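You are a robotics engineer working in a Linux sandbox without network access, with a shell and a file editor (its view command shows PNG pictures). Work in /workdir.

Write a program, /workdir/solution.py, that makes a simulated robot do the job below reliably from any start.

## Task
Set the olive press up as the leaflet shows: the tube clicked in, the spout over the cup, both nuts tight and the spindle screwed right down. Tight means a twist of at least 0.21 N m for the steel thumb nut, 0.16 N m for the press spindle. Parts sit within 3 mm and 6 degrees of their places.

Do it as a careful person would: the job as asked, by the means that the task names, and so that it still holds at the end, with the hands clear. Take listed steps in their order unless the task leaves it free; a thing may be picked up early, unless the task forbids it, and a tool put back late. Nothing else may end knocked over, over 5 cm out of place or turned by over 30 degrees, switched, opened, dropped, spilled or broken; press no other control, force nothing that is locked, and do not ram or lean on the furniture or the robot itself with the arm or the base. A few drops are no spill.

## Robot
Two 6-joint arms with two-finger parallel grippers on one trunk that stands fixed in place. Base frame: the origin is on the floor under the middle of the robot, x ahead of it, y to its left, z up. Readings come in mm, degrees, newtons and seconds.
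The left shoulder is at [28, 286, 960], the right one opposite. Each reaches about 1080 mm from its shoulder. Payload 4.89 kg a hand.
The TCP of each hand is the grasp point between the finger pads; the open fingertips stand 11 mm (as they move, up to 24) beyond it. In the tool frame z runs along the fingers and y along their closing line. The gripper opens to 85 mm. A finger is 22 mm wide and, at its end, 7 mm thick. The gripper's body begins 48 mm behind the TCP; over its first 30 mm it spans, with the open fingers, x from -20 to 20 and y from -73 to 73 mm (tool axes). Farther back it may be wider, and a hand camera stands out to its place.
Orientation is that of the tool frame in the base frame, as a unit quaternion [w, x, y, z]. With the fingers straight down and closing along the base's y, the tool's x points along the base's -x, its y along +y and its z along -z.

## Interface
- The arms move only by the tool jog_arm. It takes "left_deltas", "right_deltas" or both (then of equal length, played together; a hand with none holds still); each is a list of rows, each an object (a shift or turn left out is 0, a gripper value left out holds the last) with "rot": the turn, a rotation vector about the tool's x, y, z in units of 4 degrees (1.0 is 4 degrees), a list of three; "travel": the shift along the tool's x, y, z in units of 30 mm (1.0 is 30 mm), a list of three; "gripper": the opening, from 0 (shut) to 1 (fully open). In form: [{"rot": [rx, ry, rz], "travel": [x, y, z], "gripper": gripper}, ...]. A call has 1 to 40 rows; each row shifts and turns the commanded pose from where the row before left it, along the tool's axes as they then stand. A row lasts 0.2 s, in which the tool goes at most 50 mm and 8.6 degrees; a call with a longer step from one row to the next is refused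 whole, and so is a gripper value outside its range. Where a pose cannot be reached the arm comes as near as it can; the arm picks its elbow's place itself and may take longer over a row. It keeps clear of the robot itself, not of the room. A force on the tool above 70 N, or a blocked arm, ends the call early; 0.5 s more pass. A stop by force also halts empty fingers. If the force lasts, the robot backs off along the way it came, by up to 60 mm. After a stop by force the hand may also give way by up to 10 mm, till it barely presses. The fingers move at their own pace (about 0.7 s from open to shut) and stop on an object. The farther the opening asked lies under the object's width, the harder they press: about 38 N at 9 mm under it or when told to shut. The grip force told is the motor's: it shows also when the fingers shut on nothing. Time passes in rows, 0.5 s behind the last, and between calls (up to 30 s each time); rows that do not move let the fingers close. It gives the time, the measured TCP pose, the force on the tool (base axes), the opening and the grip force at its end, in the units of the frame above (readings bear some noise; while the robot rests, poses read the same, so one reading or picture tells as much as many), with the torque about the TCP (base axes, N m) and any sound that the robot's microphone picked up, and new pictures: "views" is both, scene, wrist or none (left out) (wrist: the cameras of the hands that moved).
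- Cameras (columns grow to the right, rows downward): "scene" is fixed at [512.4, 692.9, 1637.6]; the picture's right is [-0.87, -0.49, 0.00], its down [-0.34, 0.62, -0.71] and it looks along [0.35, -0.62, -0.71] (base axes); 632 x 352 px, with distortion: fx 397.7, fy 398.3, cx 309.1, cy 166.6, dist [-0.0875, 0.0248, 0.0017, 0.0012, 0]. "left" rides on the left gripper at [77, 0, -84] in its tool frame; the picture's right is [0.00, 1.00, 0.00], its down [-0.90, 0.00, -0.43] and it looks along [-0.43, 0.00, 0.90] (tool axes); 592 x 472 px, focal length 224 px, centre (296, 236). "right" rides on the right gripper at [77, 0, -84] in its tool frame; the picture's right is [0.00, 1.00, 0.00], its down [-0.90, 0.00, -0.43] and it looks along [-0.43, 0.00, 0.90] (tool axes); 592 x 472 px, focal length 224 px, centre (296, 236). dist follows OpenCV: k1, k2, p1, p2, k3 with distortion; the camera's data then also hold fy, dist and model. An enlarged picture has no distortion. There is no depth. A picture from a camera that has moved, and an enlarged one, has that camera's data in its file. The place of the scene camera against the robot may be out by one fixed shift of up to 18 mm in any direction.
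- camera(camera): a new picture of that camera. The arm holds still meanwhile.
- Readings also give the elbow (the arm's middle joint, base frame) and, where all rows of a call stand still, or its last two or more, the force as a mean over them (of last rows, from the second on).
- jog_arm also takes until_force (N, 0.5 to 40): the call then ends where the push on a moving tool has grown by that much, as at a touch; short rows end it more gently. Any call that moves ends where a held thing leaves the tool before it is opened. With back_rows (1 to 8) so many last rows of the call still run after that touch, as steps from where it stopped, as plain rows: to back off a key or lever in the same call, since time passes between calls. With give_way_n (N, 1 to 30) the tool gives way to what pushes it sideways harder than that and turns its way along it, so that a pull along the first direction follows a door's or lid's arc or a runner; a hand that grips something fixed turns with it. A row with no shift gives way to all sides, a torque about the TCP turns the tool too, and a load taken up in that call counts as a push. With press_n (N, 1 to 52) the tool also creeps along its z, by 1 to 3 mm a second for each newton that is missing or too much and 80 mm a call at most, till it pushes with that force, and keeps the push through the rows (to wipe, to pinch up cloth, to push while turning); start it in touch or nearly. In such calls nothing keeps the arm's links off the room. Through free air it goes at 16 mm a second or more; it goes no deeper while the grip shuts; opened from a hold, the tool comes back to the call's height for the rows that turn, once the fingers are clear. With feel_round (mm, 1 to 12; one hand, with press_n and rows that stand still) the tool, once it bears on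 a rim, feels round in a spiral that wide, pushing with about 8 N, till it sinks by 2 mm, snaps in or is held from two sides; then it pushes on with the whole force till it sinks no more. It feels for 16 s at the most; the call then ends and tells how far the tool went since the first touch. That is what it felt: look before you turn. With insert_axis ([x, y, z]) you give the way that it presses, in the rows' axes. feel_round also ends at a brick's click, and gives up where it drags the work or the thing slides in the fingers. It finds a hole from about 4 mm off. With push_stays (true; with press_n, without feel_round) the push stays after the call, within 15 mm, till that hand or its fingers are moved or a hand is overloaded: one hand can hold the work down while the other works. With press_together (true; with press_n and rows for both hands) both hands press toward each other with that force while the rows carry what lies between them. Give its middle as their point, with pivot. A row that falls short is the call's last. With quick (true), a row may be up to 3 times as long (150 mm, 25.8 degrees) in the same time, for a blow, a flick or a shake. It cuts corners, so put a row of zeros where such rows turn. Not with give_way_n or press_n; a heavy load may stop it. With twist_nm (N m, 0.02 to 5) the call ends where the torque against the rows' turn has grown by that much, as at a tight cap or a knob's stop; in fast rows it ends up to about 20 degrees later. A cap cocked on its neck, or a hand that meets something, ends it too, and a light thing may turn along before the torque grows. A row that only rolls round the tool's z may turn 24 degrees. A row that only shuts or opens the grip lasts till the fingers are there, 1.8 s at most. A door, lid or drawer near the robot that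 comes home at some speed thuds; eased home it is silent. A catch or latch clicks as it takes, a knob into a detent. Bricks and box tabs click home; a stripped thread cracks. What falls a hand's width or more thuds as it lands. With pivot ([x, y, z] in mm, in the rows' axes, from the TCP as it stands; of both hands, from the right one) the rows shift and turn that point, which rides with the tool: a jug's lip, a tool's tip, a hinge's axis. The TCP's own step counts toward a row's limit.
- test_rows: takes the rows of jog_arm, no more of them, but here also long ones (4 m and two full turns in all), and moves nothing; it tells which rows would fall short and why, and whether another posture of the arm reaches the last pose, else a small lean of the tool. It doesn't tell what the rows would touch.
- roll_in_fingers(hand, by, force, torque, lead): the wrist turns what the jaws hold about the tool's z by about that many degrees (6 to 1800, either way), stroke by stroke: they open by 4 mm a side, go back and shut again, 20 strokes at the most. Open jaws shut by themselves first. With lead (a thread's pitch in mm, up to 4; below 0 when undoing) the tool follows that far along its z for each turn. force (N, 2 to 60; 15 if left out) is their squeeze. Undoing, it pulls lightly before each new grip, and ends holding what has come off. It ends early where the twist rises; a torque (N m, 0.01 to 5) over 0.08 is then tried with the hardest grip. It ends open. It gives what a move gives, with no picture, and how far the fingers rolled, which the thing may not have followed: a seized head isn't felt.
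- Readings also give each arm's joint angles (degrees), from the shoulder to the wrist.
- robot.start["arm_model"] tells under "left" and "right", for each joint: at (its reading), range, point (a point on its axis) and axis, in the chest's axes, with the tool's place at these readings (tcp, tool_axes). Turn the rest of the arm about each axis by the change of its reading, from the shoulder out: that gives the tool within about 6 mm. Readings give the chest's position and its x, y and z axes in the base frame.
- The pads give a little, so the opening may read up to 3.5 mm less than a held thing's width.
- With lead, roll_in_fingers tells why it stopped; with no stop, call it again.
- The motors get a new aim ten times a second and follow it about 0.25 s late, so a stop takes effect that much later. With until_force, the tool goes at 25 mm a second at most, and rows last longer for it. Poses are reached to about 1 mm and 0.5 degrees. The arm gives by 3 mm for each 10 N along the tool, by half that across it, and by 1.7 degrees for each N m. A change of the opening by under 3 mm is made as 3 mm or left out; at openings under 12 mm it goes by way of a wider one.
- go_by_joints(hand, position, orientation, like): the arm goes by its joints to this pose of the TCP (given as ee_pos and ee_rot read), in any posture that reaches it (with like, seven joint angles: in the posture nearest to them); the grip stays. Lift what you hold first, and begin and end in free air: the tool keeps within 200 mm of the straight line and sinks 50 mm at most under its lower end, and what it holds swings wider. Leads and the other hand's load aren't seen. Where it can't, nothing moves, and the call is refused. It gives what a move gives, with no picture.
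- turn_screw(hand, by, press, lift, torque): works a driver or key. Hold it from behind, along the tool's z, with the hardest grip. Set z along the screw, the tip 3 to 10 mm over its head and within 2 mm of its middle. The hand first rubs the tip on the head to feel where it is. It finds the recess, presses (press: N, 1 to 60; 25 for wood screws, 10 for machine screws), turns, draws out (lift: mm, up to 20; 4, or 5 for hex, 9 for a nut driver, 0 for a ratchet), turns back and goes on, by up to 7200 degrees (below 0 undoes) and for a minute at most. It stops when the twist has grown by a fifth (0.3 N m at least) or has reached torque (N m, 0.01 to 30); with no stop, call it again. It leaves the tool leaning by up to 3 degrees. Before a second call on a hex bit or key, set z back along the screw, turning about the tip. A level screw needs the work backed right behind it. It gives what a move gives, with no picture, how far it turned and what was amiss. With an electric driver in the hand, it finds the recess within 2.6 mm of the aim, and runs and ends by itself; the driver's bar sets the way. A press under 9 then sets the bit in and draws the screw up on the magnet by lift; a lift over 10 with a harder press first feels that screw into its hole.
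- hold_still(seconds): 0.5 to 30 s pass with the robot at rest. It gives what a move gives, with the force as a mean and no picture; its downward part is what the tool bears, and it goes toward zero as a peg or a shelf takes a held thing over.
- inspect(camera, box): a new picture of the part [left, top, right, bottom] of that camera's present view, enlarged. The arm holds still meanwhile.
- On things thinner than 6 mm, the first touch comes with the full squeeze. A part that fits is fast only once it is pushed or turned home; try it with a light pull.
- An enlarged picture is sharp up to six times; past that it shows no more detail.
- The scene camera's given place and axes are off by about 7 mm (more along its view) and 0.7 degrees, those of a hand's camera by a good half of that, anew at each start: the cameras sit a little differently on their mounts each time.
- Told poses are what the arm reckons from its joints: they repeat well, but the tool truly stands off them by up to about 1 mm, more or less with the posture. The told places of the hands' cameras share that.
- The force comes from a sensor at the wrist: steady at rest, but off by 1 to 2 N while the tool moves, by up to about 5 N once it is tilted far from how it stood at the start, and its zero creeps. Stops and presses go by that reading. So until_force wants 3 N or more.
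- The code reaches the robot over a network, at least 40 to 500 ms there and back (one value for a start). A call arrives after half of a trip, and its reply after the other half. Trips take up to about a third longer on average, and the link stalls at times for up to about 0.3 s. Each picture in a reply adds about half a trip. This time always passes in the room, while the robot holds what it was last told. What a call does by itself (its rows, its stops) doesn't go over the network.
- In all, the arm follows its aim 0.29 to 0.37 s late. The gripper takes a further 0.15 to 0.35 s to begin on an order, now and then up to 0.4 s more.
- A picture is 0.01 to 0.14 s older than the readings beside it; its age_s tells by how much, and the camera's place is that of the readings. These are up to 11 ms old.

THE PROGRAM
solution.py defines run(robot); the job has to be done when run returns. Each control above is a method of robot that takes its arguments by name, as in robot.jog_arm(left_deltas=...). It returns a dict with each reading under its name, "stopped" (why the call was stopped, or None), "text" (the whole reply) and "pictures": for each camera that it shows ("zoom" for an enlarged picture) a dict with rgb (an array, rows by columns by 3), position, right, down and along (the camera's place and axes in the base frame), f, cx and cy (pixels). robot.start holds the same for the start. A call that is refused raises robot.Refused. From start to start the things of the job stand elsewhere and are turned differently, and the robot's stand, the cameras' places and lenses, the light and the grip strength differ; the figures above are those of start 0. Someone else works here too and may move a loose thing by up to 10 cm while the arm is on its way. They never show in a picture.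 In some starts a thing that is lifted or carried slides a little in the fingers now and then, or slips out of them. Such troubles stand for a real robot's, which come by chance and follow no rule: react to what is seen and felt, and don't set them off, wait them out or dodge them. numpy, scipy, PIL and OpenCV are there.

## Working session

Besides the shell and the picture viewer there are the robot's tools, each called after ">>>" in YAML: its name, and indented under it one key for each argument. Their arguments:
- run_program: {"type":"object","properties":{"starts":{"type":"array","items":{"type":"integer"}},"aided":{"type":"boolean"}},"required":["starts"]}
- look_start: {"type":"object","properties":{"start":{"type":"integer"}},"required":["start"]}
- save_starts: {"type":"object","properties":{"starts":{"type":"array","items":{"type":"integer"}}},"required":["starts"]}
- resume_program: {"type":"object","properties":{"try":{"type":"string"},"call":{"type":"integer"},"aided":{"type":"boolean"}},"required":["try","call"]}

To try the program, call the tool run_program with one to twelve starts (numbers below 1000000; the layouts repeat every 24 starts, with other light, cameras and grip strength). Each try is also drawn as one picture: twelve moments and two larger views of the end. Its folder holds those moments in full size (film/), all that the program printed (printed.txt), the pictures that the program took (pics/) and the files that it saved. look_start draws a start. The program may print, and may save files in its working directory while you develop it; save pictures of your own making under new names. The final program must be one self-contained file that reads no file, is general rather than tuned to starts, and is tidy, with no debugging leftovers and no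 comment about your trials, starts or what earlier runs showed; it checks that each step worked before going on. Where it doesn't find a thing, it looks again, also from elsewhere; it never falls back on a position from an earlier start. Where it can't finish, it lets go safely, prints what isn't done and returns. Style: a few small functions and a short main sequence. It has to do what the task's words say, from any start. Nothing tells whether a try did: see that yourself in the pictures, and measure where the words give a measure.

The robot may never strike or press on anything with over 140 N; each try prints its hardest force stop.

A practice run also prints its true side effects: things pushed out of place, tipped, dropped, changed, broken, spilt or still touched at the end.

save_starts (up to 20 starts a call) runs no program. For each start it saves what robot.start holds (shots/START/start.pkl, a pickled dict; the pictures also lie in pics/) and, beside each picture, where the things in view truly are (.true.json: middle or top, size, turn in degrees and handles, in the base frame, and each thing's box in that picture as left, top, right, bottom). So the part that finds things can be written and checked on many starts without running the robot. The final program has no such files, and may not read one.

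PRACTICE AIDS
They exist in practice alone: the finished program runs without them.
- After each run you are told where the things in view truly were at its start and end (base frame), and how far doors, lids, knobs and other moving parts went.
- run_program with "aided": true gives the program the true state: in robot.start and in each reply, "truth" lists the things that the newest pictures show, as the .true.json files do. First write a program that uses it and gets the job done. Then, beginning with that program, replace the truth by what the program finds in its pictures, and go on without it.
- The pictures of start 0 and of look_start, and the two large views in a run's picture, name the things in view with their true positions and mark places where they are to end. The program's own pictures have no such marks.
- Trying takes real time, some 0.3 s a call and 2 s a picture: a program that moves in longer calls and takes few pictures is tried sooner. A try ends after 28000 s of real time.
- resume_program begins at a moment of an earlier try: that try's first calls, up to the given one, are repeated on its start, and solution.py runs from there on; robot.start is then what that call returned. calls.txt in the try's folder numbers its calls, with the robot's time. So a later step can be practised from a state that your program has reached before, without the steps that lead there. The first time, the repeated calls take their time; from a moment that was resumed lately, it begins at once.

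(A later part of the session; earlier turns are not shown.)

```bash
cd /workdir && cat src/00_head.py src/10_pose.py src/20_kin.py src/30_pic.py
```

```text
"""Sets up the olive press in the order of its leaflet.

Lengths are in mm, angles in degrees, and poses are 4x4 matrices in the robot's base frame.
"""
import dataclasses
import functools
import itertools
import math

import cv2
import numpy as np
from scipy.ndimage import gaussian_filter1d
from scipy.optimize import least_squares
from scipy.spatial.transform import Rotation


class Trouble(Exception):
    """A step did not work out."""


# ---------------------------------------------------------------- poses

def shift(x=0.0, y=0.0, z=0.0):
    pose = np.eye(4)
    pose[:3, 3] = x, y, z
    return pose


def spin(axis, angle):
    """A turn about the 'x', 'y' or 'z' axis."""
    i, j = {'x': (1, 2), 'y': (2, 0), 'z': (0, 1)}[axis]
    c, s = math.cos(math.radians(angle)), math.sin(math.radians(angle))
    pose = np.eye(4)
    pose[i, i], pose[i, j], pose[j, i], pose[j, j] = c, -s, s, c
    return pose


def nudge(six):
    """The pose made of a shift and a rotation vector."""
    pose = shift(*six[:3])
    pose[:3, :3] = Rotation.from_rotvec(six[3:], degrees=True).as_matrix()
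    return pose


def between(a, b):
    """The shift and rotation vector from pose a to pose b, in a's axes."""
    step = inverse(a) @ b
    return np.r_[step[:3, 3], Rotation.from_matrix(step[:3, :3]).as_rotvec(degrees=True)]


def inverse(pose):
    back = np.eye(4)
    back[:3, :3] = pose[:3, :3].T
    return back @ shift(*-pose[:3, 3])


def carry(pose, points):
    return np.asarray(points, float) @ pose[:3, :3].T + pose[:3, 3]


def carry_balls(pose, balls):
    return np.c_[carry(pose, balls[:, :3]), balls[:, 3]]


def norm(vectors):
    return np.linalg.norm(vectors, axis=-1)


def unit(vectors):
    return vectors / np.maximum(norm(vectors), 1e-9)[..., None]


def bearing(vector):
    return math.degrees(math.atan2(vector[1], vector[0]))


def pointing(azimuth=0, tilt=0, roll=0):
    """The tool's attitude: fingers down, tilted to point towards an azimuth, rolled about itself."""
    return spin('z', azimuth) @ spin('y', 180 - tilt) @ spin('z', roll)


# ---------------------------------------------------------------- the arms' build

SHOULDER = np.array([60.0, -420.0, 960.0])      # of the right arm; the left one is its mirror image
UPPER_ARM, FOREARM, WRIST_SIDE, WRIST_NECK, HAND = 425.0, 392.0, 134.0, 100.0, 242.0
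JOINT_LOW = np.array([-100, -60, 12, -60, -160, -170])
JOINT_HIGH = np.array([100, 105, 155, 265, 160, 170])
MIRROR = {'right': np.eye(4), 'left': np.diag([1.0, -1.0, 1.0, 1.0])}


def forward(side, joints):
    """The tool's pose, and the places of the elbow and the three wrist joints."""
    elbow = shift(*SHOULDER) @ spin('z', joints[0]) @ spin('y', joints[1]) @ shift(z=UPPER_ARM)
    first = elbow @ spin('y', joints[2]) @ shift(z=FOREARM)
    second = first @ shift(y=WRIST_SIDE) @ spin('y', -joints[3])
    third = second @ shift(x=WRIST_NECK) @ spin('x', 90 - joints[4])
    tool = third @ spin('z', -joints[5]) @ pointing() @ shift(z=HAND)
    links = carry(MIRROR[side], [link[:3, 3] for link in (elbow, first, second, third)])
    return MIRROR[side] @ tool @ MIRROR[side], links


def backward(side, tool, flipped=False):
    """The joint angles for a pose of the tool, or None where the arm cannot take it."""
    tool = MIRROR[side] @ tool @ MIRROR[side]
    wrist = tool[:3, 3] - HAND * tool[:3, 2] - SHOULDER
    if norm(wrist[:2]) < 2 * WRIST_SIDE:
        return None
    pan = bearing(wrist) - math.degrees(math.asin(WRIST_SIDE / norm(wrist[:2])))
    turns = (spin('z', -pan) @ tool @ pointing())[:3, :3]
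    sign = -1 if flipped else 1
    pitch = bearing(sign * turns[[2, 0], 2])
    swing = bearing([-turns[1, 2], sign * norm(turns[1, :2])])
    roll = -bearing(sign * turns[1, [1, 0]])
    x, _, z = carry(spin('z', -pan), wrist) - WRIST_NECK * spin('y', pitch)[:3, 0]
    cosine = (x * x + z * z - UPPER_ARM ** 2 - FOREARM ** 2) / (2 * UPPER_ARM * FOREARM)
    if abs(cosine) > 1:
        return None
    bend = math.acos(cosine)
    lift = bearing([z, x]) - bearing([UPPER_ARM + FOREARM * cosine, FOREARM * math.sin(bend)])
    bend = math.degrees(bend)
    joints = np.array([pan, lift, bend, (lift + bend - pitch + 76) % 360 - 76, swing, roll])
    inside = np.all(joints > JOINT_LOW) and np.all(joints < JOINT_HIGH) and abs(joints[4]) > 20
    return joints if inside else None


def tip_length(opening):
    """How far the fingertips stand beyond the TCP."""
    return 24 - 13.4 * (opening / 85) ** 2.8


@functools.lru_cache
def hand_balls(opening):
    """Balls (x, y, z, radius) in the tool's axes that cover the gripper and its camera."""
    tip, half = tip_length(opening), opening / 2
    profile = (3.5, 4, 4), (6.5, 13, 6.5), (6.5, 29, 6.5), (9, 46, 9), (25, 50, 8)
    finger = [(x, half + y, tip - back, r) for x in (-7, 7) for y, back, r in profile]
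    finger += [(0, half / 2 + 40, tip / 2 - 60, 14), (0, 58, -74, 15), (0, 20, -76, 24)]
    body = [(82, 0, -100, 21), (-42, 0, -102, 24), (0, 0, -125, 42), (0, 0, -165, 42), (0, 0, -205, 45)]
    return np.vstack([finger, np.multiply(finger, (1, -1, 1, 1)), body])


def arm_balls(side, joints, opening, load=()):
    """Balls in the base frame that cover the forearm, the wrist, the hand and its load."""
    tool, links = forward(side, joints)
    hand = np.vstack([hand_balls(opening), *load])
    limbs = np.vstack([np.linspace(links[0], links[1], 6), np.linspace(links[1], links[3], 3)[1:], links[2]])
    return np.vstack([carry_balls(tool, hand), np.c_[limbs, np.full(len(limbs), 58)]])


def clearance(balls, blocks):
    """The least gap between balls and upright blocks (x, y, yaw, half length, half width, rounding, top)."""
    x, y, yaw, length, width, rounding, top = blocks.T
    dx, dy = balls[:, :1] - x, balls[:, 1:2] - y
    c, s = np.cos(np.radians(yaw)), np.sin(np.radians(yaw))
    beside = np.hypot(np.maximum(abs(c * dx + s * dy) - length, 0), np.maximum(abs(c * dy - s * dx) - width, 0))
    beside, above = beside - rounding, balls[:, 2:3] - top
    gap = np.where((beside > 0) & (above > 0), np.hypot(beside, above), np.maximum(beside, above))
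    return np.min(gap - balls[:, 3:])


# ---------------------------------------------------------------- pictures

class Picture:
    """A picture with its camera, and the balls that may hide things in it."""

    def __init__(self, shot, correction, hiders, wood=None):
        self.rgb = shot['rgb'].astype(np.float32)
        self.told = np.eye(4)
        self.told[:3] = np.column_stack([shot[key] for key in ('right', 'down', 'along', 'position')])
        self.camera = self.told @ correction
        self.f, self.centre = shot['f'], np.array([shot['cx'], shot['cy']]) - 0.5
        self.hiders, self.wood = hiders, wood

    def project(self, points):
        local = carry(inverse(self.camera), points)
        return self.centre + self.f * local[..., :2] / np.maximum(local[..., 2:], 1)

    def pixel_size(self, points):
        return carry(inverse(self.camera), points)[..., 2] / self.f

    def sample(self, pixels, image=None):
        x, y = np.moveaxis(pixels.astype(np.float32), -1, 0)
        return cv2.remap(self.rgb if image is None else image, x, y, cv2.INTER_LINEAR, borderMode=cv2.BORDER_REPLICATE)

    def shows(self, points):
        """Which of the points lie in the picture and are not hidden."""
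        pixels = self.project(points)
        seen = np.all((pixels > 3) & (pixels < np.array(self.rgb.shape[1::-1]) - 4), axis=-1)
        rays = points - self.camera[:3, 3]
        lengths = norm(rays)
        for ball in self.hiders:
            offset = ball[:3] - self.camera[:3, 3]
            along = np.clip(rays @ offset / lengths, 0, lengths)
            seen &= offset @ offset - along * (2 * (rays @ offset) / lengths - along) > ball[3] ** 2
        return seen
```

```bash
cd /workdir && cat src/32_fit.py src/34_shapes.py src/36_find.py
```

```text
# ---------------------------------------------------------------- fitting outlines to pictures
# An outline is an array of rows (point, tangent, tint). The tint is how the colour on the left of
# the edge differs from that on its right, as the camera sees it; with ANY, every contrast counts.

ANY, LIGHT, DARK, STEEL = (0, 0, 0), (0.3, 0.5, 0.8), (-0.58, -0.58, -0.58), (-0.3, 0.1, 0.95)
BLUE, BLACK, BROWN = (-0.75, -0.6, -0.2), (-0.85, -0.5, -0.1), (-0.7, -0.65, -0.3)
RED, OLIVE = (0.1, -0.95, -0.2), (-1.0, 1.7, -0.9)


def ring(radius, z=0, count=48):
    angles = np.arange(count) * 2 * np.pi / count
    return np.c_[radius * np.cos(angles), radius * np.sin(angles), np.full(count, z)]


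def rectangle(x, y, z=0):
    corners = np.array([(x, -y, z), (x, y, z), (-x, y, z), (-x, -y, z)])
    return np.vstack([segment(a, b, count=int(norm(b - a) / 5))[:, :3] for a, b in zip(corners, np.roll(corners, -1, 0))])


def segment(start, end, tint=ANY, count=12):
    points = np.linspace(start, end, 2 * count + 1)[1::2]
    return np.c_[points, np.tile([*unit(np.subtract(end, start)), *tint], (count, 1))]


def loop(points, tint=ANY):
    return np.c_[points, unit(np.roll(points, -1, 0) - np.roll(points, 1, 0)), np.tile(tint, (len(points), 1))]


def circle(radius, z, tint=ANY, x=0, y=0, count=48):
    return loop(ring(radius, z, count) + (x, y, 0), tint)


def backwards(edges):
    return edges * (1, 1, 1, -1, -1, -1, 1, 1, 1)


def near_side(edges, eye):
    """Which edges of an anticlockwise loop about the z axis lie on the side that faces the eye."""
    return np.cross(eye - edges[:, :3], edges[:, 3:6])[:, 2] > 0


def silhouette(eye, cloud, tint, count=72):
    """The outline of the convex body that a cloud of points spans."""
    rays = cloud - eye
    ahead = unit(rays.mean(axis=0))
    across = unit(np.cross(ahead, (0.6, 0.5, 0.62)))
    flat = rays @ np.c_[across, np.cross(across, ahead)] / (rays @ ahead)[:, None]
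    hull = cv2.convexHull(flat.astype(np.float32), returnPoints=False).ravel()
    hull = np.r_[hull, hull[0]]
    way = np.r_[0, np.cumsum(norm(np.diff(flat[hull], axis=0)))]
    stations = np.linspace(0, way[-1], count, endpoint=False)
    return loop(np.column_stack([np.interp(stations, way, values) for values in cloud[hull].T]), tint)


@functools.lru_cache
def lathe(*profile):
    """The cloud of a body of revolution; its profile is made of (radius, z)."""
    return np.vstack([ring(radius, z, 72) for radius, z in profile])


def find_edges(picture, outline, pose, reach):
    """For each point of an outline in view: the point, the edge found near it, its normal and its contrast."""
    edges = outline(carry(inverse(pose), picture.camera[:3, 3]))
    edges = edges[picture.shows(carry(pose, edges[:, :3]))]
    if not len(edges):
        return np.empty((0, 3)), np.empty((0, 2)), np.empty((0, 2)), np.empty(0)
    points = carry(pose, edges[:, :3])
    pixels, size = picture.project(points), picture.pixel_size(points)
    along = unit(picture.project(carry(pose, edges[:, :3] + 0.1 * edges[:, 3:6])) - pixels)
    inward = along[:, ::-1] * (1, -1)
    width = np.maximum(reach / size, 1.5)[:, None]
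    offsets = np.arange(-math.ceil(1.5 * width.max()) - 3, math.ceil(1.5 * width.max()) + 3.1, 0.5)
    lines = pixels[:, None] + offsets[:, None] * inward[:, None]
    colours = sum(picture.sample(lines + step * along[:, None]) for step in (-1.5, 0, 1.5)) / 3
    slope = gaussian_filter1d(colours, 2, axis=1, order=1) / np.sqrt(colours.mean(axis=(1, 2), keepdims=True) + 20)
    tints = edges[:, None, 6:]
    response = np.where(norm(tints) > 0, np.maximum(np.sum(slope * tints, axis=2), 0), 0.7 * norm(slope))
    peaks = (response >= np.roll(response, 1, axis=1)) & (response > np.roll(response, -1, axis=1))
    scores = (response * peaks * np.exp(-(offsets / width) ** 2))[:, 1:-1]
    best, row = scores.argmax(axis=1) + 1, np.arange(len(edges))
    before, top, after = (response[row, best + i] for i in (-1, 0, 1))
    found = offsets[best] + 0.25 * (after - before) / np.maximum(2 * top - before - after, 1e-6)
    return edges[:, :3], pixels + found[:, None] * inward, inward * size[:, None], top * (scores.max(axis=1) > 0)


def fit(outline, pictures, place, stiffness, reaches):
    """Finds the parameters for which an outline, at place(parameters, picture), lies on the pictures' edges.

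    Each parameter is drawn towards zero with its stiffness. Also gives the share of points that match.
    """
    def misses(parameters):
        return np.concatenate([
            np.sum((picture.project(carry(place(parameters, picture), points)) - found) * normals, axis=1)
            for picture, (points, found, normals, _) in zip(pictures, matches)])

    def cost(parameters):
        miss = misses(parameters)
        return np.r_[weights * miss / (1 + (3 * miss / reach) ** 2) ** 0.45, stiffness * parameters]

    parameters, stiffness = np.zeros(len(stiffness)), np.array(stiffness)
    for reach in reaches:
        matches = [find_edges(picture, outline, place(parameters, picture), reach) for picture in pictures]
        contrast = np.concatenate([match[3] for match in matches])
        if len(contrast) < 12:
            return parameters, 0.0
        weights = np.minimum(contrast / 0.3, 1)
        parameters = least_squares(cost, parameters, max_nfev=15).x
    tolerance = np.maximum(0.8, np.concatenate([norm(match[2]) for match in matches]))
    return parameters, float(np.mean((abs(misses(parameters)) < tolerance) & (contrast > 0.08)))


# ---------------------------------------------------------------- the press and its parts
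# The press's frame lies on the floor under its middle, with the cup's ring towards -x. A part's frame
# lies in the middle of its underside as it is to be fitted, with z up; the pan's spout is towards -x.
# Mats and disc go either way up, so theirs lies in their very middle.

TABLE, BOARD, BED, SHOULDERS, STUD_TOPS = 740.0, 754.0, 810.0, 904.0, 940.0
POSTS, RING_X = (-105.0, 105.0), -117.0
RACK_TOP, SLOT_PITCH = 784.0, 52.0
TABLE_BLOCK = (950, 0, 0, 400, 900, 0, TABLE)


def press_outline(eye):
    return np.vstack([circle(80, BED, (0.7, 0, 0.7), count=96),
                      circle(28.3, BOARD + 4, LIGHT, RING_X), circle(24.3, BOARD + 4, DARK, RING_X),
                      *(circle(5, BOARD + 1, LIGHT, -145, y, 16) for y in (-120, 120)),
                      *(circle(9, SHOULDERS, LIGHT, 0, y, 16) for y in POSTS)])


def bed_outline(eye):
    return np.vstack([silhouette(eye, lathe((80, BED - 10), (80, BED)), RED, 48), circle(28.3, BOARD + 4, STEEL, RING_X)])


def cup_outline(eye):
    return np.vstack([circle(27, 46), circle(24, 46, BLUE)])


def pan_outline(eye):
    rim = np.vstack([circle(75, 24, STEEL, count=90), circle(72, 24, count=90)])
    spout = [segment((-104, -10.5, 16), (-78, -10.5, 16), STEEL), segment((-78, 10.5, 16), (-104, 10.5, 16), STEEL),
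             *(segment((-104, y, 16), (-78, y, 16)) for y in (-7.5, 7.5))]
    return np.vstack([rim[(rim[:, 0] > 0) | (abs(rim[:, 1]) > 12)], *spout, circle(4, 19, count=12)])


def tube_outline(eye):
    facing = [angle for angle in range(0, 360, 30) if math.cos(math.radians(angle - bearing(eye))) > 0.7]
    dots = [loop(carry(spin('z', angle) @ shift(11, 0, z) @ spin('y', 90), ring(1.2, count=4)), DARK)
            for angle in facing for z in (24, 34, 44)]
    return np.vstack([silhouette(eye, lathe((10.4, 0), (10.4, 53.5), (5.2, 62)), STEEL), *dots])


def mat_outline(eye):
    return silhouette(eye, lathe((55, -4.3), (58, -3), (59.2, 0), (58, 3), (55, 4.3)), OLIVE, 90)


def disc_outline(eye):
    """Its rim, which is all that stands out while it is on edge."""
    rim = np.vstack([circle(60, -2, STEEL, count=120), backwards(circle(60, 2, STEEL, count=120))])
    return rim[np.tile(near_side(rim[:120], eye), 2)]


def disc_face(eye):
    face = math.copysign(2, eye[2])
    return np.vstack([circle(60, face, count=90), circle(12.5, face, count=30)]) if abs(eye[2]) > 40 else disc_outline(eye)


def block_outline(eye):
    return np.vstack([silhouette(eye, lathe((58, 0), (58, 12)), BROWN), circle(22, 36, count=32)])


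def beam_outline(eye):
    top = loop(rectangle(20, 125, 24))
    return np.vstack([silhouette(eye, np.vstack([rectangle(20, 125), top[:, :3]]), RED, 116), top[near_side(top, eye)],
                      circle(8.3, 24, DARK, count=20), *(circle(4.5, 24, DARK, 0, y, 16) for y in POSTS)])


def nut_outline(eye):
    return np.vstack([circle(14, 17, STEEL), circle(4.1, 17, DARK, count=24)])


def spindle_outline(eye):
    lobes = ring(25 + 2.5 * np.cos(np.arange(72) * np.pi / 6), count=72)
    bottom, top = loop(lobes + (0, 0, 55.5), BLACK), loop(lobes + (0, 0, 72), BLACK)
    near = near_side(top, eye)
    knob = [top[~near] if eye[2] > 72 else backwards(top[near]), bottom[near] if eye[2] > 55.5 else backwards(bottom[~near])]
    ends = silhouette(eye, np.vstack([bottom, top])[:, :3], BLACK, 48)
    shaft = silhouette(eye, lathe((7.3, 2), (7.3, 50)), STEEL, 44)
    towards = eye - shaft[:, :3]
    clear = (eye[2] < 56) | (norm((shaft[:, :3] + towards * (56 - shaft[:, 2:3]) / towards[:, 2:])[:, :2]) > 28)
    return np.vstack([*knob, ends[abs(ends[:, 2] - 63.75) < 7], shaft[clear & (shaft[:, 2] < 48)]])


def stand_outline(eye):
    return np.vstack([circle(8.5, 30, DARK), loop(rectangle(28, 28, 30))])


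# ---------------------------------------------------------------- finding things by their colours
# For each tint, the range of its (brightness, greyness, rosiness), all measured against the table's wood.

COLOURS = {
    STEEL: ((0.1, 0.16, -0.2), (9, 0.9, 0.15)),
    BLUE: ((-9, 1.25, -9), (0, 9, 9)),
    BLACK: ((-1.4, 0.5, -0.2), (0.1, 1.45, 0.2)),
    RED: ((-9, -9, 0.15), (9, 0.9, 9)),
    BROWN: ((-1.1, 0.14, 0.02), (-0.05, 0.6, 0.25)),
    OLIVE: ((-9, -9, -9), (9, 0.35, -0.075)),
    DARK: ((-9, -9, -9), (-0.7, 9, 9)),
}
SOFTNESS = (0.2, 0.1, 0.05)
TABLE_TOP = np.array([(x, y, TABLE) for x in range(580, 1100, 3) for y in range(-690, 690, 3)])


def wood_colour(picture):
    points = TABLE_TOP[::67]
    points = points[picture.shows(points) & (abs(points[:, 0] - 830) < 200) & (abs(abs(points[:, 1]) - 400) < 200)]
    return np.median(picture.sample(picture.project(points)[None])[0], axis=0)


def likeness(picture, tint):
    """How well each pixel has the colour of this tint, from 0 to 1."""
    red, green, blue = np.moveaxis(np.log((cv2.GaussianBlur(picture.rgb, (0, 0), 0.8) + 10) / (picture.wood + 10)), -1, 0)
    bright, cool = (red + green + blue) / 3, blue - red
    features = np.dstack([bright, cool - 0.45 * bright, red - green + 0.45 * cool])
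    low, high = COLOURS[tint]
    inside = np.minimum(features - low, high - features) / SOFTNESS
    return np.clip(inside.min(axis=2) + 0.5, 0, 1).astype(np.float32)


def colour_match(picture, outline, pose, shifts=np.zeros((1, 3)), stride=1):
    """For each shift of the pose: how far the outline has its own colours inside it and others outside."""
    eye = picture.camera[:3, 3]
    edges = outline(carry(inverse(pose), eye))[::stride]
    marks = []
    for tint in COLOURS:
        own = edges[np.all(edges[:, 6:] == tint, axis=1)]
        if len(own):
            points = carry(pose, own[:, :3])
            inward = unit(np.cross(eye - points, own[:, 3:6] @ pose[:3, :3].T))
            outside, *inside = (picture.sample(picture.project(shifts[:, None] + points + depth * inward), likeness(picture, tint))
                                for depth in (-3.5, 1.5, 4, 7))
            marks.append(np.max(inside, axis=0) - outside)
    return np.hstack(marks).mean(axis=1)


def search(picture, part, area, count):
    """The poses in which a part may be resting in an area of the table, the likeliest first."""
    image = likeness(picture, part.tint)
    size = int(4 * part.bounds(np.eye(4))[1] / picture.pixel_size(area.mean(axis=0)))
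    patches = cv2.dilate(image, np.ones((11, 11))) - cv2.blur(image, (size, size))
    found = []
    for rest, yaws in part.rests:
        tops = area + (0, 0, np.max(carry(rest, part.balls[:, :3])[:, 2] + part.balls[:, 3]))
        strength = [picture.sample(piece[None], patches)[0] for piece in np.array_split(picture.project(tops), 8)]
        strong = np.concatenate(strength) > 0.45
        spots = area[strong][picture.shows(tops[strong])]
        cells = np.unique(spots // 60, axis=0, return_inverse=True)[1].ravel()
        for cell in set(cells):
            group = spots[cells == cell]
            middle = group.mean(axis=0)
            marks = np.array([colour_match(picture, part.outline, shift(*middle) @ spin('z', yaw) @ rest, group - middle, 3)
                              for yaw in yaws])
            found += [(mark, spot, rest, yaws[i]) for mark, i, spot in zip(marks.max(axis=0), marks.argmax(axis=0), group) if mark > 0.25]
    best = []
    for _, spot, rest, yaw in sorted(found, key=lambda entry: -entry[0]):
        if len(best) < count and all(norm(spot - better) > 25 for better, _ in best):
            best.append((spot, shift(*spot) @ spin('z', yaw) @ rest))
    return [pose for _, pose in best]
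```

```bash
cd /workdir && cat src/40_arm.py src/50_parts.py
```

```text
# ---------------------------------------------------------------- moving an arm

ROW_TRAVEL, ROW_TURN = 30.0, 4.0                # the units of a row
REST = np.array([-12.0, -8, 98, 100, 90, 0])
FLIP_POSTURES = {False: np.array([-11.0, -11, 130, 179, 81, -5]), True: np.array([-10.0, 3, 91, -26, -81, -5])}


class Arm:
    """One arm with its gripper and camera; blocks maps names to the things that it must not hit."""

    def __init__(self, robot, side, blocks):
        self.robot, self.side, self.blocks = robot, side, blocks
        self.outwards = 1 if side == 'left' else -1
        self.other = self.press = self.wood = self.held = None
        self.load, self.things, self.correction, self.rest = [], [], np.eye(4), REST
        self.sounds = ''
        self.read(robot.start)
        self.aim = self.pose
        self.full_view = Picture(robot.start['pictures'][side], self.correction, [])
        self.mount = inverse(self.pose) @ self.full_view.told

    def read(self, reply):
        value = lambda name: np.array(reply[f'{self.side}_{name}'], float)
        self.pose = shift(*value('ee_pos'))
        self.pose[:3, :3] = Rotation.from_quat(np.roll(value('ee_rot'), -1)).as_matrix()
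        self.joints = np.delete(value('joint angles'), 2)
        self.force, self.moment, self.opening = value('force'), value('moment'), float(value('opening'))
        self.reply = reply
        self.sounds += ''.join(line for line in reply.get('text', '').splitlines() if line.startswith('heard'))

    def balls(self, joints=None, loaded=True):
        return arm_balls(self.side, self.joints if joints is None else joints, self.opening, self.load if loaded else [])

    def obstacles(self, *ignored):
        return np.array([block for name, group in self.blocks.items() if name not in ignored for block in group], float)

    def rows(self, poses, step, turn):
        """Rows that lead the commanded pose through the poses."""
        rows = []
        for goal in poses:
            whole = between(self.aim, goal)
            count = max(1, math.ceil(max(norm(whole[:3]) / step, norm(whole[3:]) / turn)))
            stations = [self.aim @ nudge(whole * i / count) for i in range(count + 1)]
            for six in map(between, stations, stations[1:]):
                rows.append({'travel': list(six[:3] / ROW_TRAVEL), 'rot': list(six[3:] / ROW_TURN)})
            self.aim = goal
        return rows

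    def jog(self, rows, **options):
        """Plays rows; returns why they were stopped, or None."""
        for first in range(0, len(rows), 40):
            self.read(self.robot.jog_arm(**{self.side + '_deltas': rows[first:first + 40]}, **options))
            if self.reply['stopped']:
                self.aim = self.pose
                break
        return self.reply['stopped']

    def follow(self, *poses, step=30, turn=7, **options):
        return self.jog(self.rows(poses, step, turn), **options)

    def move(self, *poses, step=30):
        stopped = self.follow(*poses, step=step)
        if stopped or norm(between(self.pose, poses[-1])[:3]) > 15:
            self.aim = self.pose
            raise Trouble(f'the {self.side} arm did not get through ({stopped})')

    def settle(self, goal, within=0.45):
        """Moves to a pose and takes up what the arm's dead band leaves."""
        self.move(goal)
        for _ in range(4):
            miss = between(self.pose, goal)
            if norm(miss[:3]) < within and norm(miss[3:]) < within:
                break
            self.aim = self.aim @ nudge(-0.7 * miss)
            self.move(shift(z=2.5) @ goal, shift(z=2.5) @ goal, goal, goal)

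    def grip(self, opening):
        self.jog([{'gripper': float(np.clip(opening / 85, 0, 1))}])

    def feel(self):
        """The force on the tool at rest."""
        self.jog([{}] * 3)
        return self.force

    def route(self, goal):
        """Joint angles along a free way to the goal, raised at its ends as far as needed."""
        blocks, other = self.obstacles(), self.other.balls()

        def gap(joints):
            balls = self.balls(joints)
            apart = norm(balls[:, None, :3] - other[:, :3]) - balls[:, 3:] - other[:, 3]
            return min(clearance(balls, blocks), apart.min())

        margin = min(20, gap(self.joints) - 2, gap(goal) - 2)
        up = np.array([0, -1, 0, -1, 0, 0])
        for first, last in sorted(itertools.product((0, 7, 15, 25, 40), repeat=2), key=sum):
            corners = [self.joints, self.joints + first * up, goal + last * up, goal]
            way = [joints for a, b in zip(corners, corners[1:]) for joints in self.leg(a, b)]
            if all(gap(joints) > margin for joints in way):
                return way
        raise Trouble(f'no free way for the {self.side} arm')

    def leg(self, start, end):
        """Joint angles from start to end, at most a row apart."""
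        poses = [forward(self.side, joints)[0] for joints in np.linspace(start, end, 9)]
        steps = np.array(list(map(between, poses, poses[1:])))
        count = 8 * max(norm(steps[:, :3]).max() / 38, norm(steps[:, 3:]).max() / 7.5)
        return np.linspace(start, end, math.ceil(count) + 1)[1:]

    def travel(self, goal):
        """Goes to these joint angles through free air, turning the wrist over if need be."""
        flipped = bool(goal[4] < 0)
        if flipped != (self.joints[4] < 0):
            self.travel(FLIP_POSTURES[not flipped])
            pose = forward(self.side, FLIP_POSTURES[flipped])[0]
            self.read(self.robot.go_by_joints(
                hand=self.side, position=list(pose[:3, 3]), like=list(np.insert(FLIP_POSTURES[flipped], 2, 0)),
                orientation=list(np.roll(Rotation.from_matrix(pose[:3, :3]).as_quat(), 1))))
        if norm(between(self.aim, self.pose)[:3]) > 1.2 or norm(between(self.aim, self.pose)[3:]) > 0.7:
            self.aim = self.pose
        way = [forward(self.side, joints)[0] for joints in self.route(goal)]
        if abs(goal - self.joints).max() > 0.5:
            self.move(*way, step=45)

    def stand_by(self):
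        self.travel(self.rest)

    def go(self, pose, flipped=False):
        goal = backward(self.side, pose, flipped)
        if goal is None:
            raise Trouble(f'out of reach of the {self.side} arm')
        self.travel(goal)

    def ease(self, poses, flipped, opening, blocks):
        """How well the arm can take all these poses: more with room about it and away from its limits."""
        postures = [backward(self.side, pose, flipped) for pose in poses]
        if any(joints is None for joints in postures):
            return -math.inf
        marks = []
        for joints in postures:
            balls = arm_balls(self.side, joints, opening)
            gap = clearance(balls, blocks)
            if min(gap, np.min(balls[:, 2] - balls[:, 3]) - TABLE) < 0:
                return -math.inf
            marks.append(12 * math.log(min(gap, 30) + 1) + min(joints[2], 45) / 3
                         - abs(joints[5]) / 25 - (abs(abs(joints[4]) - 90) / 25) ** 2)
        return min(marks)

    def viewpoint(self, target, distance, attitude):
        """The tool's pose from which its camera sees a target clear of the fingers."""
        sight = self.mount[:3, 3] + distance * unit(np.array([-0.17, 0, 1]))
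        return shift(*target) @ attitude @ shift(*-sight)

    def snap(self, target, radius):
        """An enlarged picture of the ball about a target."""
        view = self.full_view
        view.camera = self.pose @ self.mount @ self.correction
        corners = view.project(target + radius * np.vstack([np.eye(3), -np.eye(3)]) @ view.camera[:3, :3].T)
        size = np.array(view.rgb.shape[1::-1])
        low = np.clip(corners[[0, 1, 3, 4]].min(axis=0), 0, size - 30)
        high = np.clip(corners[[0, 1, 3, 4]].max(axis=0), low + 30, size)
        reply = self.robot.inspect(camera=self.side, box=[int(v) for v in (*low, *high)])
        hiders = np.vstack([carry_balls(self.pose, hand_balls(self.opening)[:-5]), self.other.balls(loaded=False)])
        return Picture(reply['pictures']['zoom'], self.correction, hiders, self.wood)


# ---------------------------------------------------------------- the parts

def balls_at(points, radius):
    return np.c_[points, np.full(len(points), radius)]


def grasp(fingertips, width, azimuth=0, tilt=0, roll=0):
    """The tool's pose in a part's frame, with the shut fingers ending at the given point."""
    return shift(*fingertips) @ pointing(azimuth, tilt, roll) @ shift(z=-tip_length(width))


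@dataclasses.dataclass(eq=False)
class Part:
    name: str
    outline: object
    tint: tuple             # of its top
    balls: np.ndarray       # cover it
    rests: list             # (pose on the table with its top over the origin, yaws to try)
    width: float = 0        # between the fingers
    opening: float = 0      # of the fingers on their way to it
    grasps: list = ()       # (cost, pose of the tool in the part's frame)
    makeshifts: list = ()   # grasps that will only do to shift it on the table
    symmetry: int = 0       # the least turn about its axis that leaves it as it was; 0 if it is round
    drop: float = 35        # how far it goes straight down into its place
    lookalikes: list = ()   # poses in its own frame that it is easily mistaken for
    held_outline: object = None

    def turned(self, pose):
        """Poses that are all as good as this one."""
        return [pose @ spin('z', angle) @ spin('x', flip) for angle in range(0, 360, self.symmetry or 10)
                for flip in ((0, 180) if self.rests is IN_THE_RACK else (0,))]

    def aligned(self, pose, model):
        """The pose, turned about its axis as near to the model as makes no difference."""
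        angle = bearing((inverse(pose) @ model)[:, 0])
        return pose @ spin('z', self.symmetry * round(angle / self.symmetry) if self.symmetry else angle)

    def blocks(self, pose):
        return [(x, y, 0, 0, 0, r, z + r) for x, y, z, r in carry_balls(pose, self.balls)]

    def bounds(self, pose):
        """The middle and the radius of a ball about it."""
        middle = (self.balls[:, :3].min(axis=0) + self.balls[:, :3].max(axis=0)) / 2
        return carry(pose, middle), np.max(norm(self.balls[:, :3] - middle) + self.balls[:, 3])


PRESS_BALLS = np.vstack([balls_at([(0, y, z) for y in POSTS for z in range(810, 950, 15)], 14), (0, 0, 790, 90)])
UPRIGHT = [(np.eye(4), [0])]
IN_THE_RACK = [(shift(z=67) @ spin('y', -90), range(0, 180, 5))]
BY_THE_RIM = [(0, grasp((-40, 0, 0), 10, 0, 90, roll)) for roll in (90, -90)]

BED_PLATE = Part('press', bed_outline, RED, np.array([(0, 0, BED - 80, 80)]), [(shift(z=-TABLE), range(-20, 21, 4))])
STAND = Part('stand', stand_outline, DARK, balls_at([(x, y, 15) for x in (-16, 16) for y in (-16, 16)], 15), UPRIGHT)
CUP = Part('cup', cup_outline, BLUE, np.array([(0, 0, 20, 28)]), UPRIGHT, width=54, opening=78, drop=45,
           grasps=[(tilt / 5, grasp((0, 0, 26), 54, 0, tilt)) for tilt in (0, 12, 25)])
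PAN = Part('pan', pan_outline, STEEL, balls_at([*ring(64, 12, 16), (-92, 0, 10)], 13), [(np.eye(4), range(0, 360, 5))],
           width=3, opening=26, symmetry=360, lookalikes=[spin('z', angle) for angle in (-9, -4.5, 4.5, 9)],
           grasps=[(abs(tilt) / 3, spin('z', 180 - angle) @ grasp((73.5, 0, 8 + abs(tilt) / 6), 3, 90, tilt, roll))
                   for angle in (40, 50, 60) for tilt in (0, -20, 20) for roll in (0, 180)])
TUBE = Part('tube', tube_outline, STEEL, balls_at([(0, 0, z) for z in (11, 31, 51)], 12),
            [(shift(-31, 0, 11) @ spin('y', 90), range(0, 360, 10))], width=22, opening=50,
            lookalikes=[shift(z=62) @ spin('x', 180)],
            grasps=[(0, grasp((9 - 11 * math.cos(math.radians(tilt)), 0, 42), 22, 0, tilt, roll))
                    for tilt, roll in ((45, 0), (55, 0), (62, 180), (70, 180))])
MAT = Part('mat', mat_outline, OLIVE, balls_at([*ring(54, 0, 24), *ring(30, 0, 8)], 7), IN_THE_RACK,
           width=10, opening=34, grasps=BY_THE_RIM)
DISC = Part('disc', disc_outline, STEEL, balls_at([*ring(56, 0, 24), *ring(30, 0, 8)], 5), IN_THE_RACK,
            width=4, opening=30, grasps=BY_THE_RIM, lookalikes=[shift(z=-4), shift(z=4)], held_outline=disc_face)
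BLOCK = Part('block', block_outline, BROWN, np.vstack([balls_at(ring(50, 6, 20), 9), (0, 0, 15, 23)]), UPRIGHT,
             width=46, opening=72, grasps=[(tilt / 5, grasp((0, 0, 18 + tilt / 6), 46, 0, tilt)) for tilt in (0, 15, 30)])
BEAM = Part('beam', beam_outline, RED, balls_at([(x, y, 12) for x in (-9, 9) for y in range(-114, 115, 19)], 13),
            [(np.eye(4), range(0, 180, 3))], width=40, opening=56, symmetry=180, drop=50,
            grasps=[(tilt / 8, grasp((0, tilt / 6, 4 + tilt / 7), 40, 90, tilt, roll))
                    for tilt, roll in ((15, 0), (30, 0), (45, 0), (30, 180), (45, 180))],
            makeshifts=[(abs(lean), shift(z=4 + abs(lean) / 2 + tilt / 7) @ spin('y', lean) @ grasp((0, 0, 0), 40, 90, tilt))
                        for lean in (0, -8, 8, -15, 15, -21, 21) for tilt in (0, 25)])
NUT = Part('nut', nut_outline, STEEL, balls_at(ring(7, 8, 6), 9), UPRIGHT, width=30, opening=50, drop=25,
           grasps=[(tilt / 8, grasp((tilt / 15, 0, 3 + tilt / 7), 30, 0, tilt)) for tilt in (20, 30, 40)])
SPINDLE = Part('spindle', spindle_outline, BLACK,
               np.vstack([balls_at(ring(18, 64, 6), 10), balls_at([(0, 0, z) for z in (8, 24, 40)], 9)]),
               [(shift(z=3), range(0, 60, 10)), (shift(-55, 0, 8) @ spin('y', 74), range(0, 360, 8))],
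               width=48, opening=72, symmetry=60, lookalikes=[spin('z', angle) for angle in (20, 40)],
               grasps=[(tilt / 10, shift(z=64) @ pointing(0, tilt, roll) @ shift(z=14 - tip_length(48)))
                       for tilt in (28, 40, 55, 70, 85) for roll in (0, 180)])
```

```bash
cd /workdir && cat src/60_look.py src/70_handle.py
```

```text
# ---------------------------------------------------------------- looking

# Stiffnesses of three shifts, three turns and the part's turn about its own axis.
ON_A_LEVEL = (0.2, 0.2, 20, 20, 20, 0.1, 0.05)     # a part that rests, in the base's axes
IN_THE_JAWS = (0.1, 0.6, 0.1, 1.5, 0.2, 1.5, 0.1)   # a part that is held, in the tool's axes
VIEWS = ((820, 340, 520, 0, 6), (850, 100, 500, 10, 12), (800, 420, 440, 35, 22))   # x, y, distance, azimuth, tilt


@dataclasses.dataclass(eq=False)
class Thing:
    """A part as seen somewhere, with a mark from 0 to 1 for how well it matched."""
    part: Part
    pose: np.ndarray
    mark: float

    def covers(self, other):
        hull = cv2.convexHull(carry(self.pose, self.part.balls[:, :3])[:, :2].astype(np.float32))
        middle = other.part.bounds(other.pose)[0]
        return cv2.pointPolygonTest(hull, tuple(middle[:2]), True) > -10 - self.part.balls[:, 3].min()


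def refine(outline, pictures, guess, axes, stiffness, reaches):
    """Moves a guessed pose, along and about the given axes, until the outline lies on the pictures' edges."""
    def place(values, _=None):
        return axes @ nudge(values[:6]) @ inverse(axes) @ guess @ spin('z', values[6])

    values, share = fit(outline, pictures, place, stiffness, reaches)
    return place(values), share


def identify(picture, part, guess, lookalikes, reaches=(6, 4, 2, 1, 1)):
    """The part as it rests near the guess."""
    def attempt(start):
        pose, share = refine(part.outline, [picture], start, shift(*part.bounds(guess)[0]), ON_A_LEVEL, reaches)
        return Thing(part, part.aligned(pose, start), share * max(0, colour_match(picture, part.outline, pose)[0]))

    return max((attempt(guess @ other) for other in (np.eye(4), *lookalikes)), key=lambda thing: thing.mark)


def look_at(arm, part, guess, lookalikes=()):
    middle, radius = part.bounds(guess)
    return identify(arm.snap(middle, radius + 15), part, guess, lookalikes)


def overview(arm, view, middle_y=0):
    x, y, distance, azimuth, tilt = view
    target = np.array([x, middle_y + arm.outwards * y, TABLE])
    arm.other.stand_by()
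    arm.go(arm.viewpoint(target, distance, pointing(-arm.outwards * azimuth, tilt)))
    if arm.opening < 80:
        arm.grip(85)
    arm.feel()
    picture = arm.snap(target, 340)
    if arm.wood is None:
        arm.wood = picture.wood = wood_colour(picture)
    return picture


def slots_beside(mats):
    """The places in the rack next to these mats and between them."""
    poses = [mat.pose @ shift(z=step * SLOT_PITCH) for mat in mats for step in (-1, 1, -2, 2, -3, 3)]
    taken = [mat.pose for mat in mats]
    return [pose for n, pose in enumerate(poses) if all(norm((pose - other)[:3, 3]) > 25 for other in taken + poses[:n])]


def look_round(arm, view, parts):
    """Notes which of the parts stand on this arm's half of the table, and where."""
    picture = overview(arm, view, arm.press[1, 3])
    x, y, _ = carry(inverse(arm.press), TABLE_TOP).T
    beside_press = (x < -160) | (abs(y) > 135) & ((x < 140) | (abs(y) > 250))
    in_reach = norm((TABLE_TOP - carry(MIRROR[arm.side], SHOULDER))[:, :2]) < 1040
    area = TABLE_TOP[(abs(arm.outwards * y - 320) < 350) & beside_press & in_reach]
    picture.hiders = np.vstack([picture.hiders, carry_balls(arm.press, PRESS_BALLS)])
    things = []
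    for group in (set(parts) - {DISC}, set(parts) & {DISC}, {STAND}):
        candidates = []
        for part in group:
            mats = [thing for thing in things if thing.part is MAT]
            guesses = slots_beside(mats) if part is DISC else search(picture, part, area, 2 + 2 * parts.count(part))
            candidates += [identify(picture, part, guess, (), (4, 2, 1.5)) for guess in guesses]
        for thing in sorted(candidates, key=lambda thing: -thing.mark):
            wanted = sum(other.part is thing.part for other in things) < max(1, parts.count(thing.part))
            if wanted and thing.mark > 0.15 and not any(other.covers(thing) or thing.covers(other) for other in things):
                things.append(thing)
    log('round', arm.side, *(f'{t.part.name} {t.part.bounds(t.pose)[0][:2].round()} {t.mark:.2f};' for t in things))
    for thing in arm.things:
        arm.blocks.pop(thing, None)
    arm.things = things
    arm.blocks.update({thing: thing.part.blocks(thing.pose) for thing in things})
    arm.blocks['rack'] += [(*thing.pose[:2, 3], bearing(thing.pose[:, 2]), 26, 52, 0, RACK_TOP)
                           for thing in things if thing.part in (MAT, DISC)]


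def find(arms, part, parts):
    """The arm that has the part before it, and the part as it sees it; parts are all that are still loose."""
    def marks(arm):
        return [thing.mark for thing in arm.things if thing.part is part] + [0]

    for view, arm in itertools.product(VIEWS, sorted(arms, key=lambda arm: -max(marks(arm)))):
        look_round(arm, view, parts)
        for thing in (thing for thing in arm.things if thing.part is part):
            closer = look_at(arm, part, thing.pose, part.lookalikes)
            log('closer', part.name, closer.pose[:3, 3], closer.mark)
            if closer.mark > 0.2:
                thing.pose = closer.pose
                return arm, thing
    raise Trouble(f'the {part.name} was not found')


def calibrate(arm, press):
    """Sees the press from several sides, which gives both its pose and how the camera sits on the hand."""
    target, pictures = carry(press, (-40, 0, 800)), []
    arm.other.stand_by()
    for distance, azimuth, tilt, roll in ((330, 20, 30, -85), (300, 20, 45, 0), (350, 15, 33, 130), (560, 60, 42, 0)):
        arm.go(arm.viewpoint(target, distance, pointing(-arm.outwards * azimuth, tilt, -arm.outwards * roll)))
        arm.feel()
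        pictures.append(arm.snap(target, 175))

    def place(values, picture):
        return picture.camera @ inverse(picture.told @ nudge(values[3:])) @ press @ shift(*values[:2]) @ spin('z', values[2])

    values, share = fit(press_outline, pictures, place, [0, 0, 0] + [0.02] * 6, (12, 8, 5, 3, 2, 1.5, 1, 1))
    log('calibrate', arm.side, values, share)
    if share < 0.55:
        raise Trouble('the press was not seen clearly')
    arm.correction, arm.press = nudge(values[3:]), press @ shift(*values[:2]) @ spin('z', values[2])
    arm.rest = arm.joints


def press_blocks(press):
    def block(x, y, *size):
        return (*carry(press, (x, y, 0))[:2], bearing(press[:, 0]), *size)

    return [block(-40, 0, 120, 135, 0, BOARD), block(0, 0, 20, 125, 0, 800), block(0, 0, 0, 0, 80, BED),
            *(block(0, y, 0, 0, 9, SHOULDERS) for y in POSTS), *(block(0, y, 0, 0, 4, STUD_TOPS) for y in POSTS),
            block(330, 0, 150, 250, 0, 800), block(350, 0, 130, 250, 0, 1010)]


def survey(arms, parts):
    """Finds the press, calibrates both cameras on it and notes what stands about."""
    for view, arm in itertools.product(VIEWS[1:] + VIEWS[:1], arms):
        guesses = search(overview(arm, view), BED_PLATE, TABLE_TOP, 1)
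        if guesses:
            log('press', guesses[0][:2, 3], bearing(guesses[0][:, 0]))
            arm.blocks['press'] = press_blocks(guesses[0])
            arm.blocks['unseen'] = [(*TABLE_BLOCK[:6], 870)]
            calibrate(arm, guesses[0])
            calibrate(arm.other, arm.press)
            arm.blocks['press'] = press_blocks(arm.press)
            for each in (arm, arm.other):
                look_round(each, VIEWS[0], parts)
            del arm.blocks['unseen']
            return
    raise Trouble('the press was not found')


# ---------------------------------------------------------------- taking and placing

BACK = shift(z=-70)                             # from a grasp to the pose before it


@dataclasses.dataclass
class Plan:
    ease: float
    hold: np.ndarray        # the tool's pose in the part's frame
    flipped: bool           # whether the wrist is turned over
    here: np.ndarray        # the part's pose when it is taken
    seat: np.ndarray        # and when it is let go


def plan_grasp(arm, thing, seats, grasps):
    """The best way to take a thing to one of the seats, or None."""
    part, blocks = thing.part, arm.obstacles(thing, 'table')

    def best(poses, opening, rise):
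        tools = [pose @ hold for pose in poses]
        marks = [arm.ease((tool, tool @ BACK, shift(z=rise) @ tool), flipped, opening, blocks) for tool in tools]
        return max(marks), poses[np.argmax(marks)]

    plans = []
    for (cost, hold), flipped in itertools.product(grasps, (False, True)):
        taking, here = best(part.turned(thing.pose), part.opening, 45)
        if taking > -math.inf:
            placing, seat = best(seats, part.width + 8, part.drop)
            plans.append(Plan(taking + placing - cost - 10 * flipped, hold, flipped, here, seat))
    return max((plan for plan in plans if plan.ease > -math.inf), key=lambda plan: plan.ease, default=None)


def plan_shift(arm, thing, seats):
    """A way to shift a thing to a free spot of the table from which it can be taken to one of the seats, or None."""
    part, blocks = thing.part, arm.obstacles(thing, 'table')
    lying = shift(*-part.bounds(thing.pose)[0][:2]) @ thing.pose
    spots = [shift(x, arm.outwards * y) @ spin('z', yaw) @ lying
             for x in (800, 730) for y in (400, 320, 480) for yaw in (0, 45, -45, 90, -90, 135, -135, 180)]
    for spot in spots:
        if clearance(carry_balls(spot, part.balls), blocks) > 40:
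            plan = plan_grasp(arm, thing, part.turned(spot), [*part.grasps, *part.makeshifts])
            if plan and plan_grasp(arm, dataclasses.replace(thing, pose=spot), seats, part.grasps):
                return plan
    return None


def take(arm, thing, plan):
    """Grips the thing and lifts it; the arm then knows it as its load."""
    part = thing.part
    arm.grip(part.opening)
    arm.go(plan.here @ plan.hold @ BACK, plan.flipped)
    arm.feel()
    seen = look_at(arm, part, plan.here)
    change = between(plan.here, seen.pose)
    log('seen', part.name, change, seen.mark)
    if seen.mark < 0.15 or norm(change[:3]) > 15:
        raise Trouble(f'the {part.name} is no longer where it was')
    tool = seen.pose @ plan.hold
    arm.settle(tool @ BACK @ shift(z=15))
    if arm.follow(tool, step=5, until_force=6):
        arm.move(tool @ BACK)
        raise Trouble(f'the fingers met something over the {part.name}')
    there = look_at(arm, part, seen.pose)
    log('there', between(seen.pose, there.pose), there.mark)
    arm.grip(part.width - 12)
    log('grip', part.name, arm.opening, arm.reply[arm.side + '_grasp_force'], arm.feel(), arm.moment)
    if not -5 < arm.opening - part.width < 8:
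        arm.grip(part.opening)
        arm.move(tool @ BACK)
        raise Trouble(f'the fingers missed the {part.name}')
    arm.things.remove(thing)
    del arm.blocks[thing]
    carry_as(arm, part, seen.pose)
    arm.move(shift(z=45) @ tool, step=12)
    log('lifted', arm.opening, arm.feel(), arm.moment)


def carry_as(arm, part, pose):
    arm.held = inverse(arm.pose) @ pose
    arm.load = [carry_balls(arm.held, part.balls)]


def check_hold(arm, part, observer=None):
    """Measures how the part sits in the fingers, with the other hand's camera as well if it is given."""
    guess = arm.pose @ arm.held
    middle, radius = part.bounds(guess)
    pictures = [arm.snap(middle, radius + 10)]
    if observer:
        pictures.append(observer.snap(middle, radius + 10))
        pictures[1].camera = arm.press @ inverse(observer.press) @ pictures[1].camera
    axes = arm.pose @ shift(z=15)
    found, share = max((refine(part.held_outline or part.outline, pictures, guess @ other, axes, IN_THE_JAWS, (radius / 6 + 4, 7, 4, 2, 1, 1))
                        for other in (np.eye(4), *part.lookalikes)), key=lambda result: result[1])
    log('hold', part.name, between(axes, found @ inverse(guess) @ axes), share)
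    carry_as(arm, part, part.aligned(found, guess))


def lower(arm, goal, start, force=4, beyond=4):
    """Goes straight down to a touch near the goal; returns how far above the goal that was."""
    arm.settle(shift(z=start) @ goal)
    arm.follow(shift(z=-beyond) @ goal, step=2, until_force=force)
    log('lower', arm.pose[:3, 3] - goal[:3, 3], arm.force, arm.moment, arm.reply['stopped'] is not None)
    return arm.pose[2, 3] - goal[2, 3]


def release(arm, part, by=14):
    arm.grip(part.width + by)
    arm.load, arm.held = [], None
    arm.move(arm.aim @ BACK, step=10)


def bring(arms, part, parts, seat, rise=0):
    """Fetches the part to just over its seat, given in the press's frame; returns the arm and the part's goal."""
    arm, thing = find(arms, part, parts)
    plan = plan_grasp(arm, thing, part.turned(shift(z=rise) @ arm.press @ seat), part.grasps)
    if not plan:
        raise Trouble(f'no way to take the {part.name}')
    log('plan', part.name, plan.ease, *(backward(arm.side, T @ plan.hold, plan.flipped).round() for T in (plan.here, plan.seat)))
    take(arm, thing, plan)
    arm.go(shift(z=part.drop) @ plan.seat @ plan.hold, plan.flipped)
    arm.feel()
    return arm, plan.seat
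```

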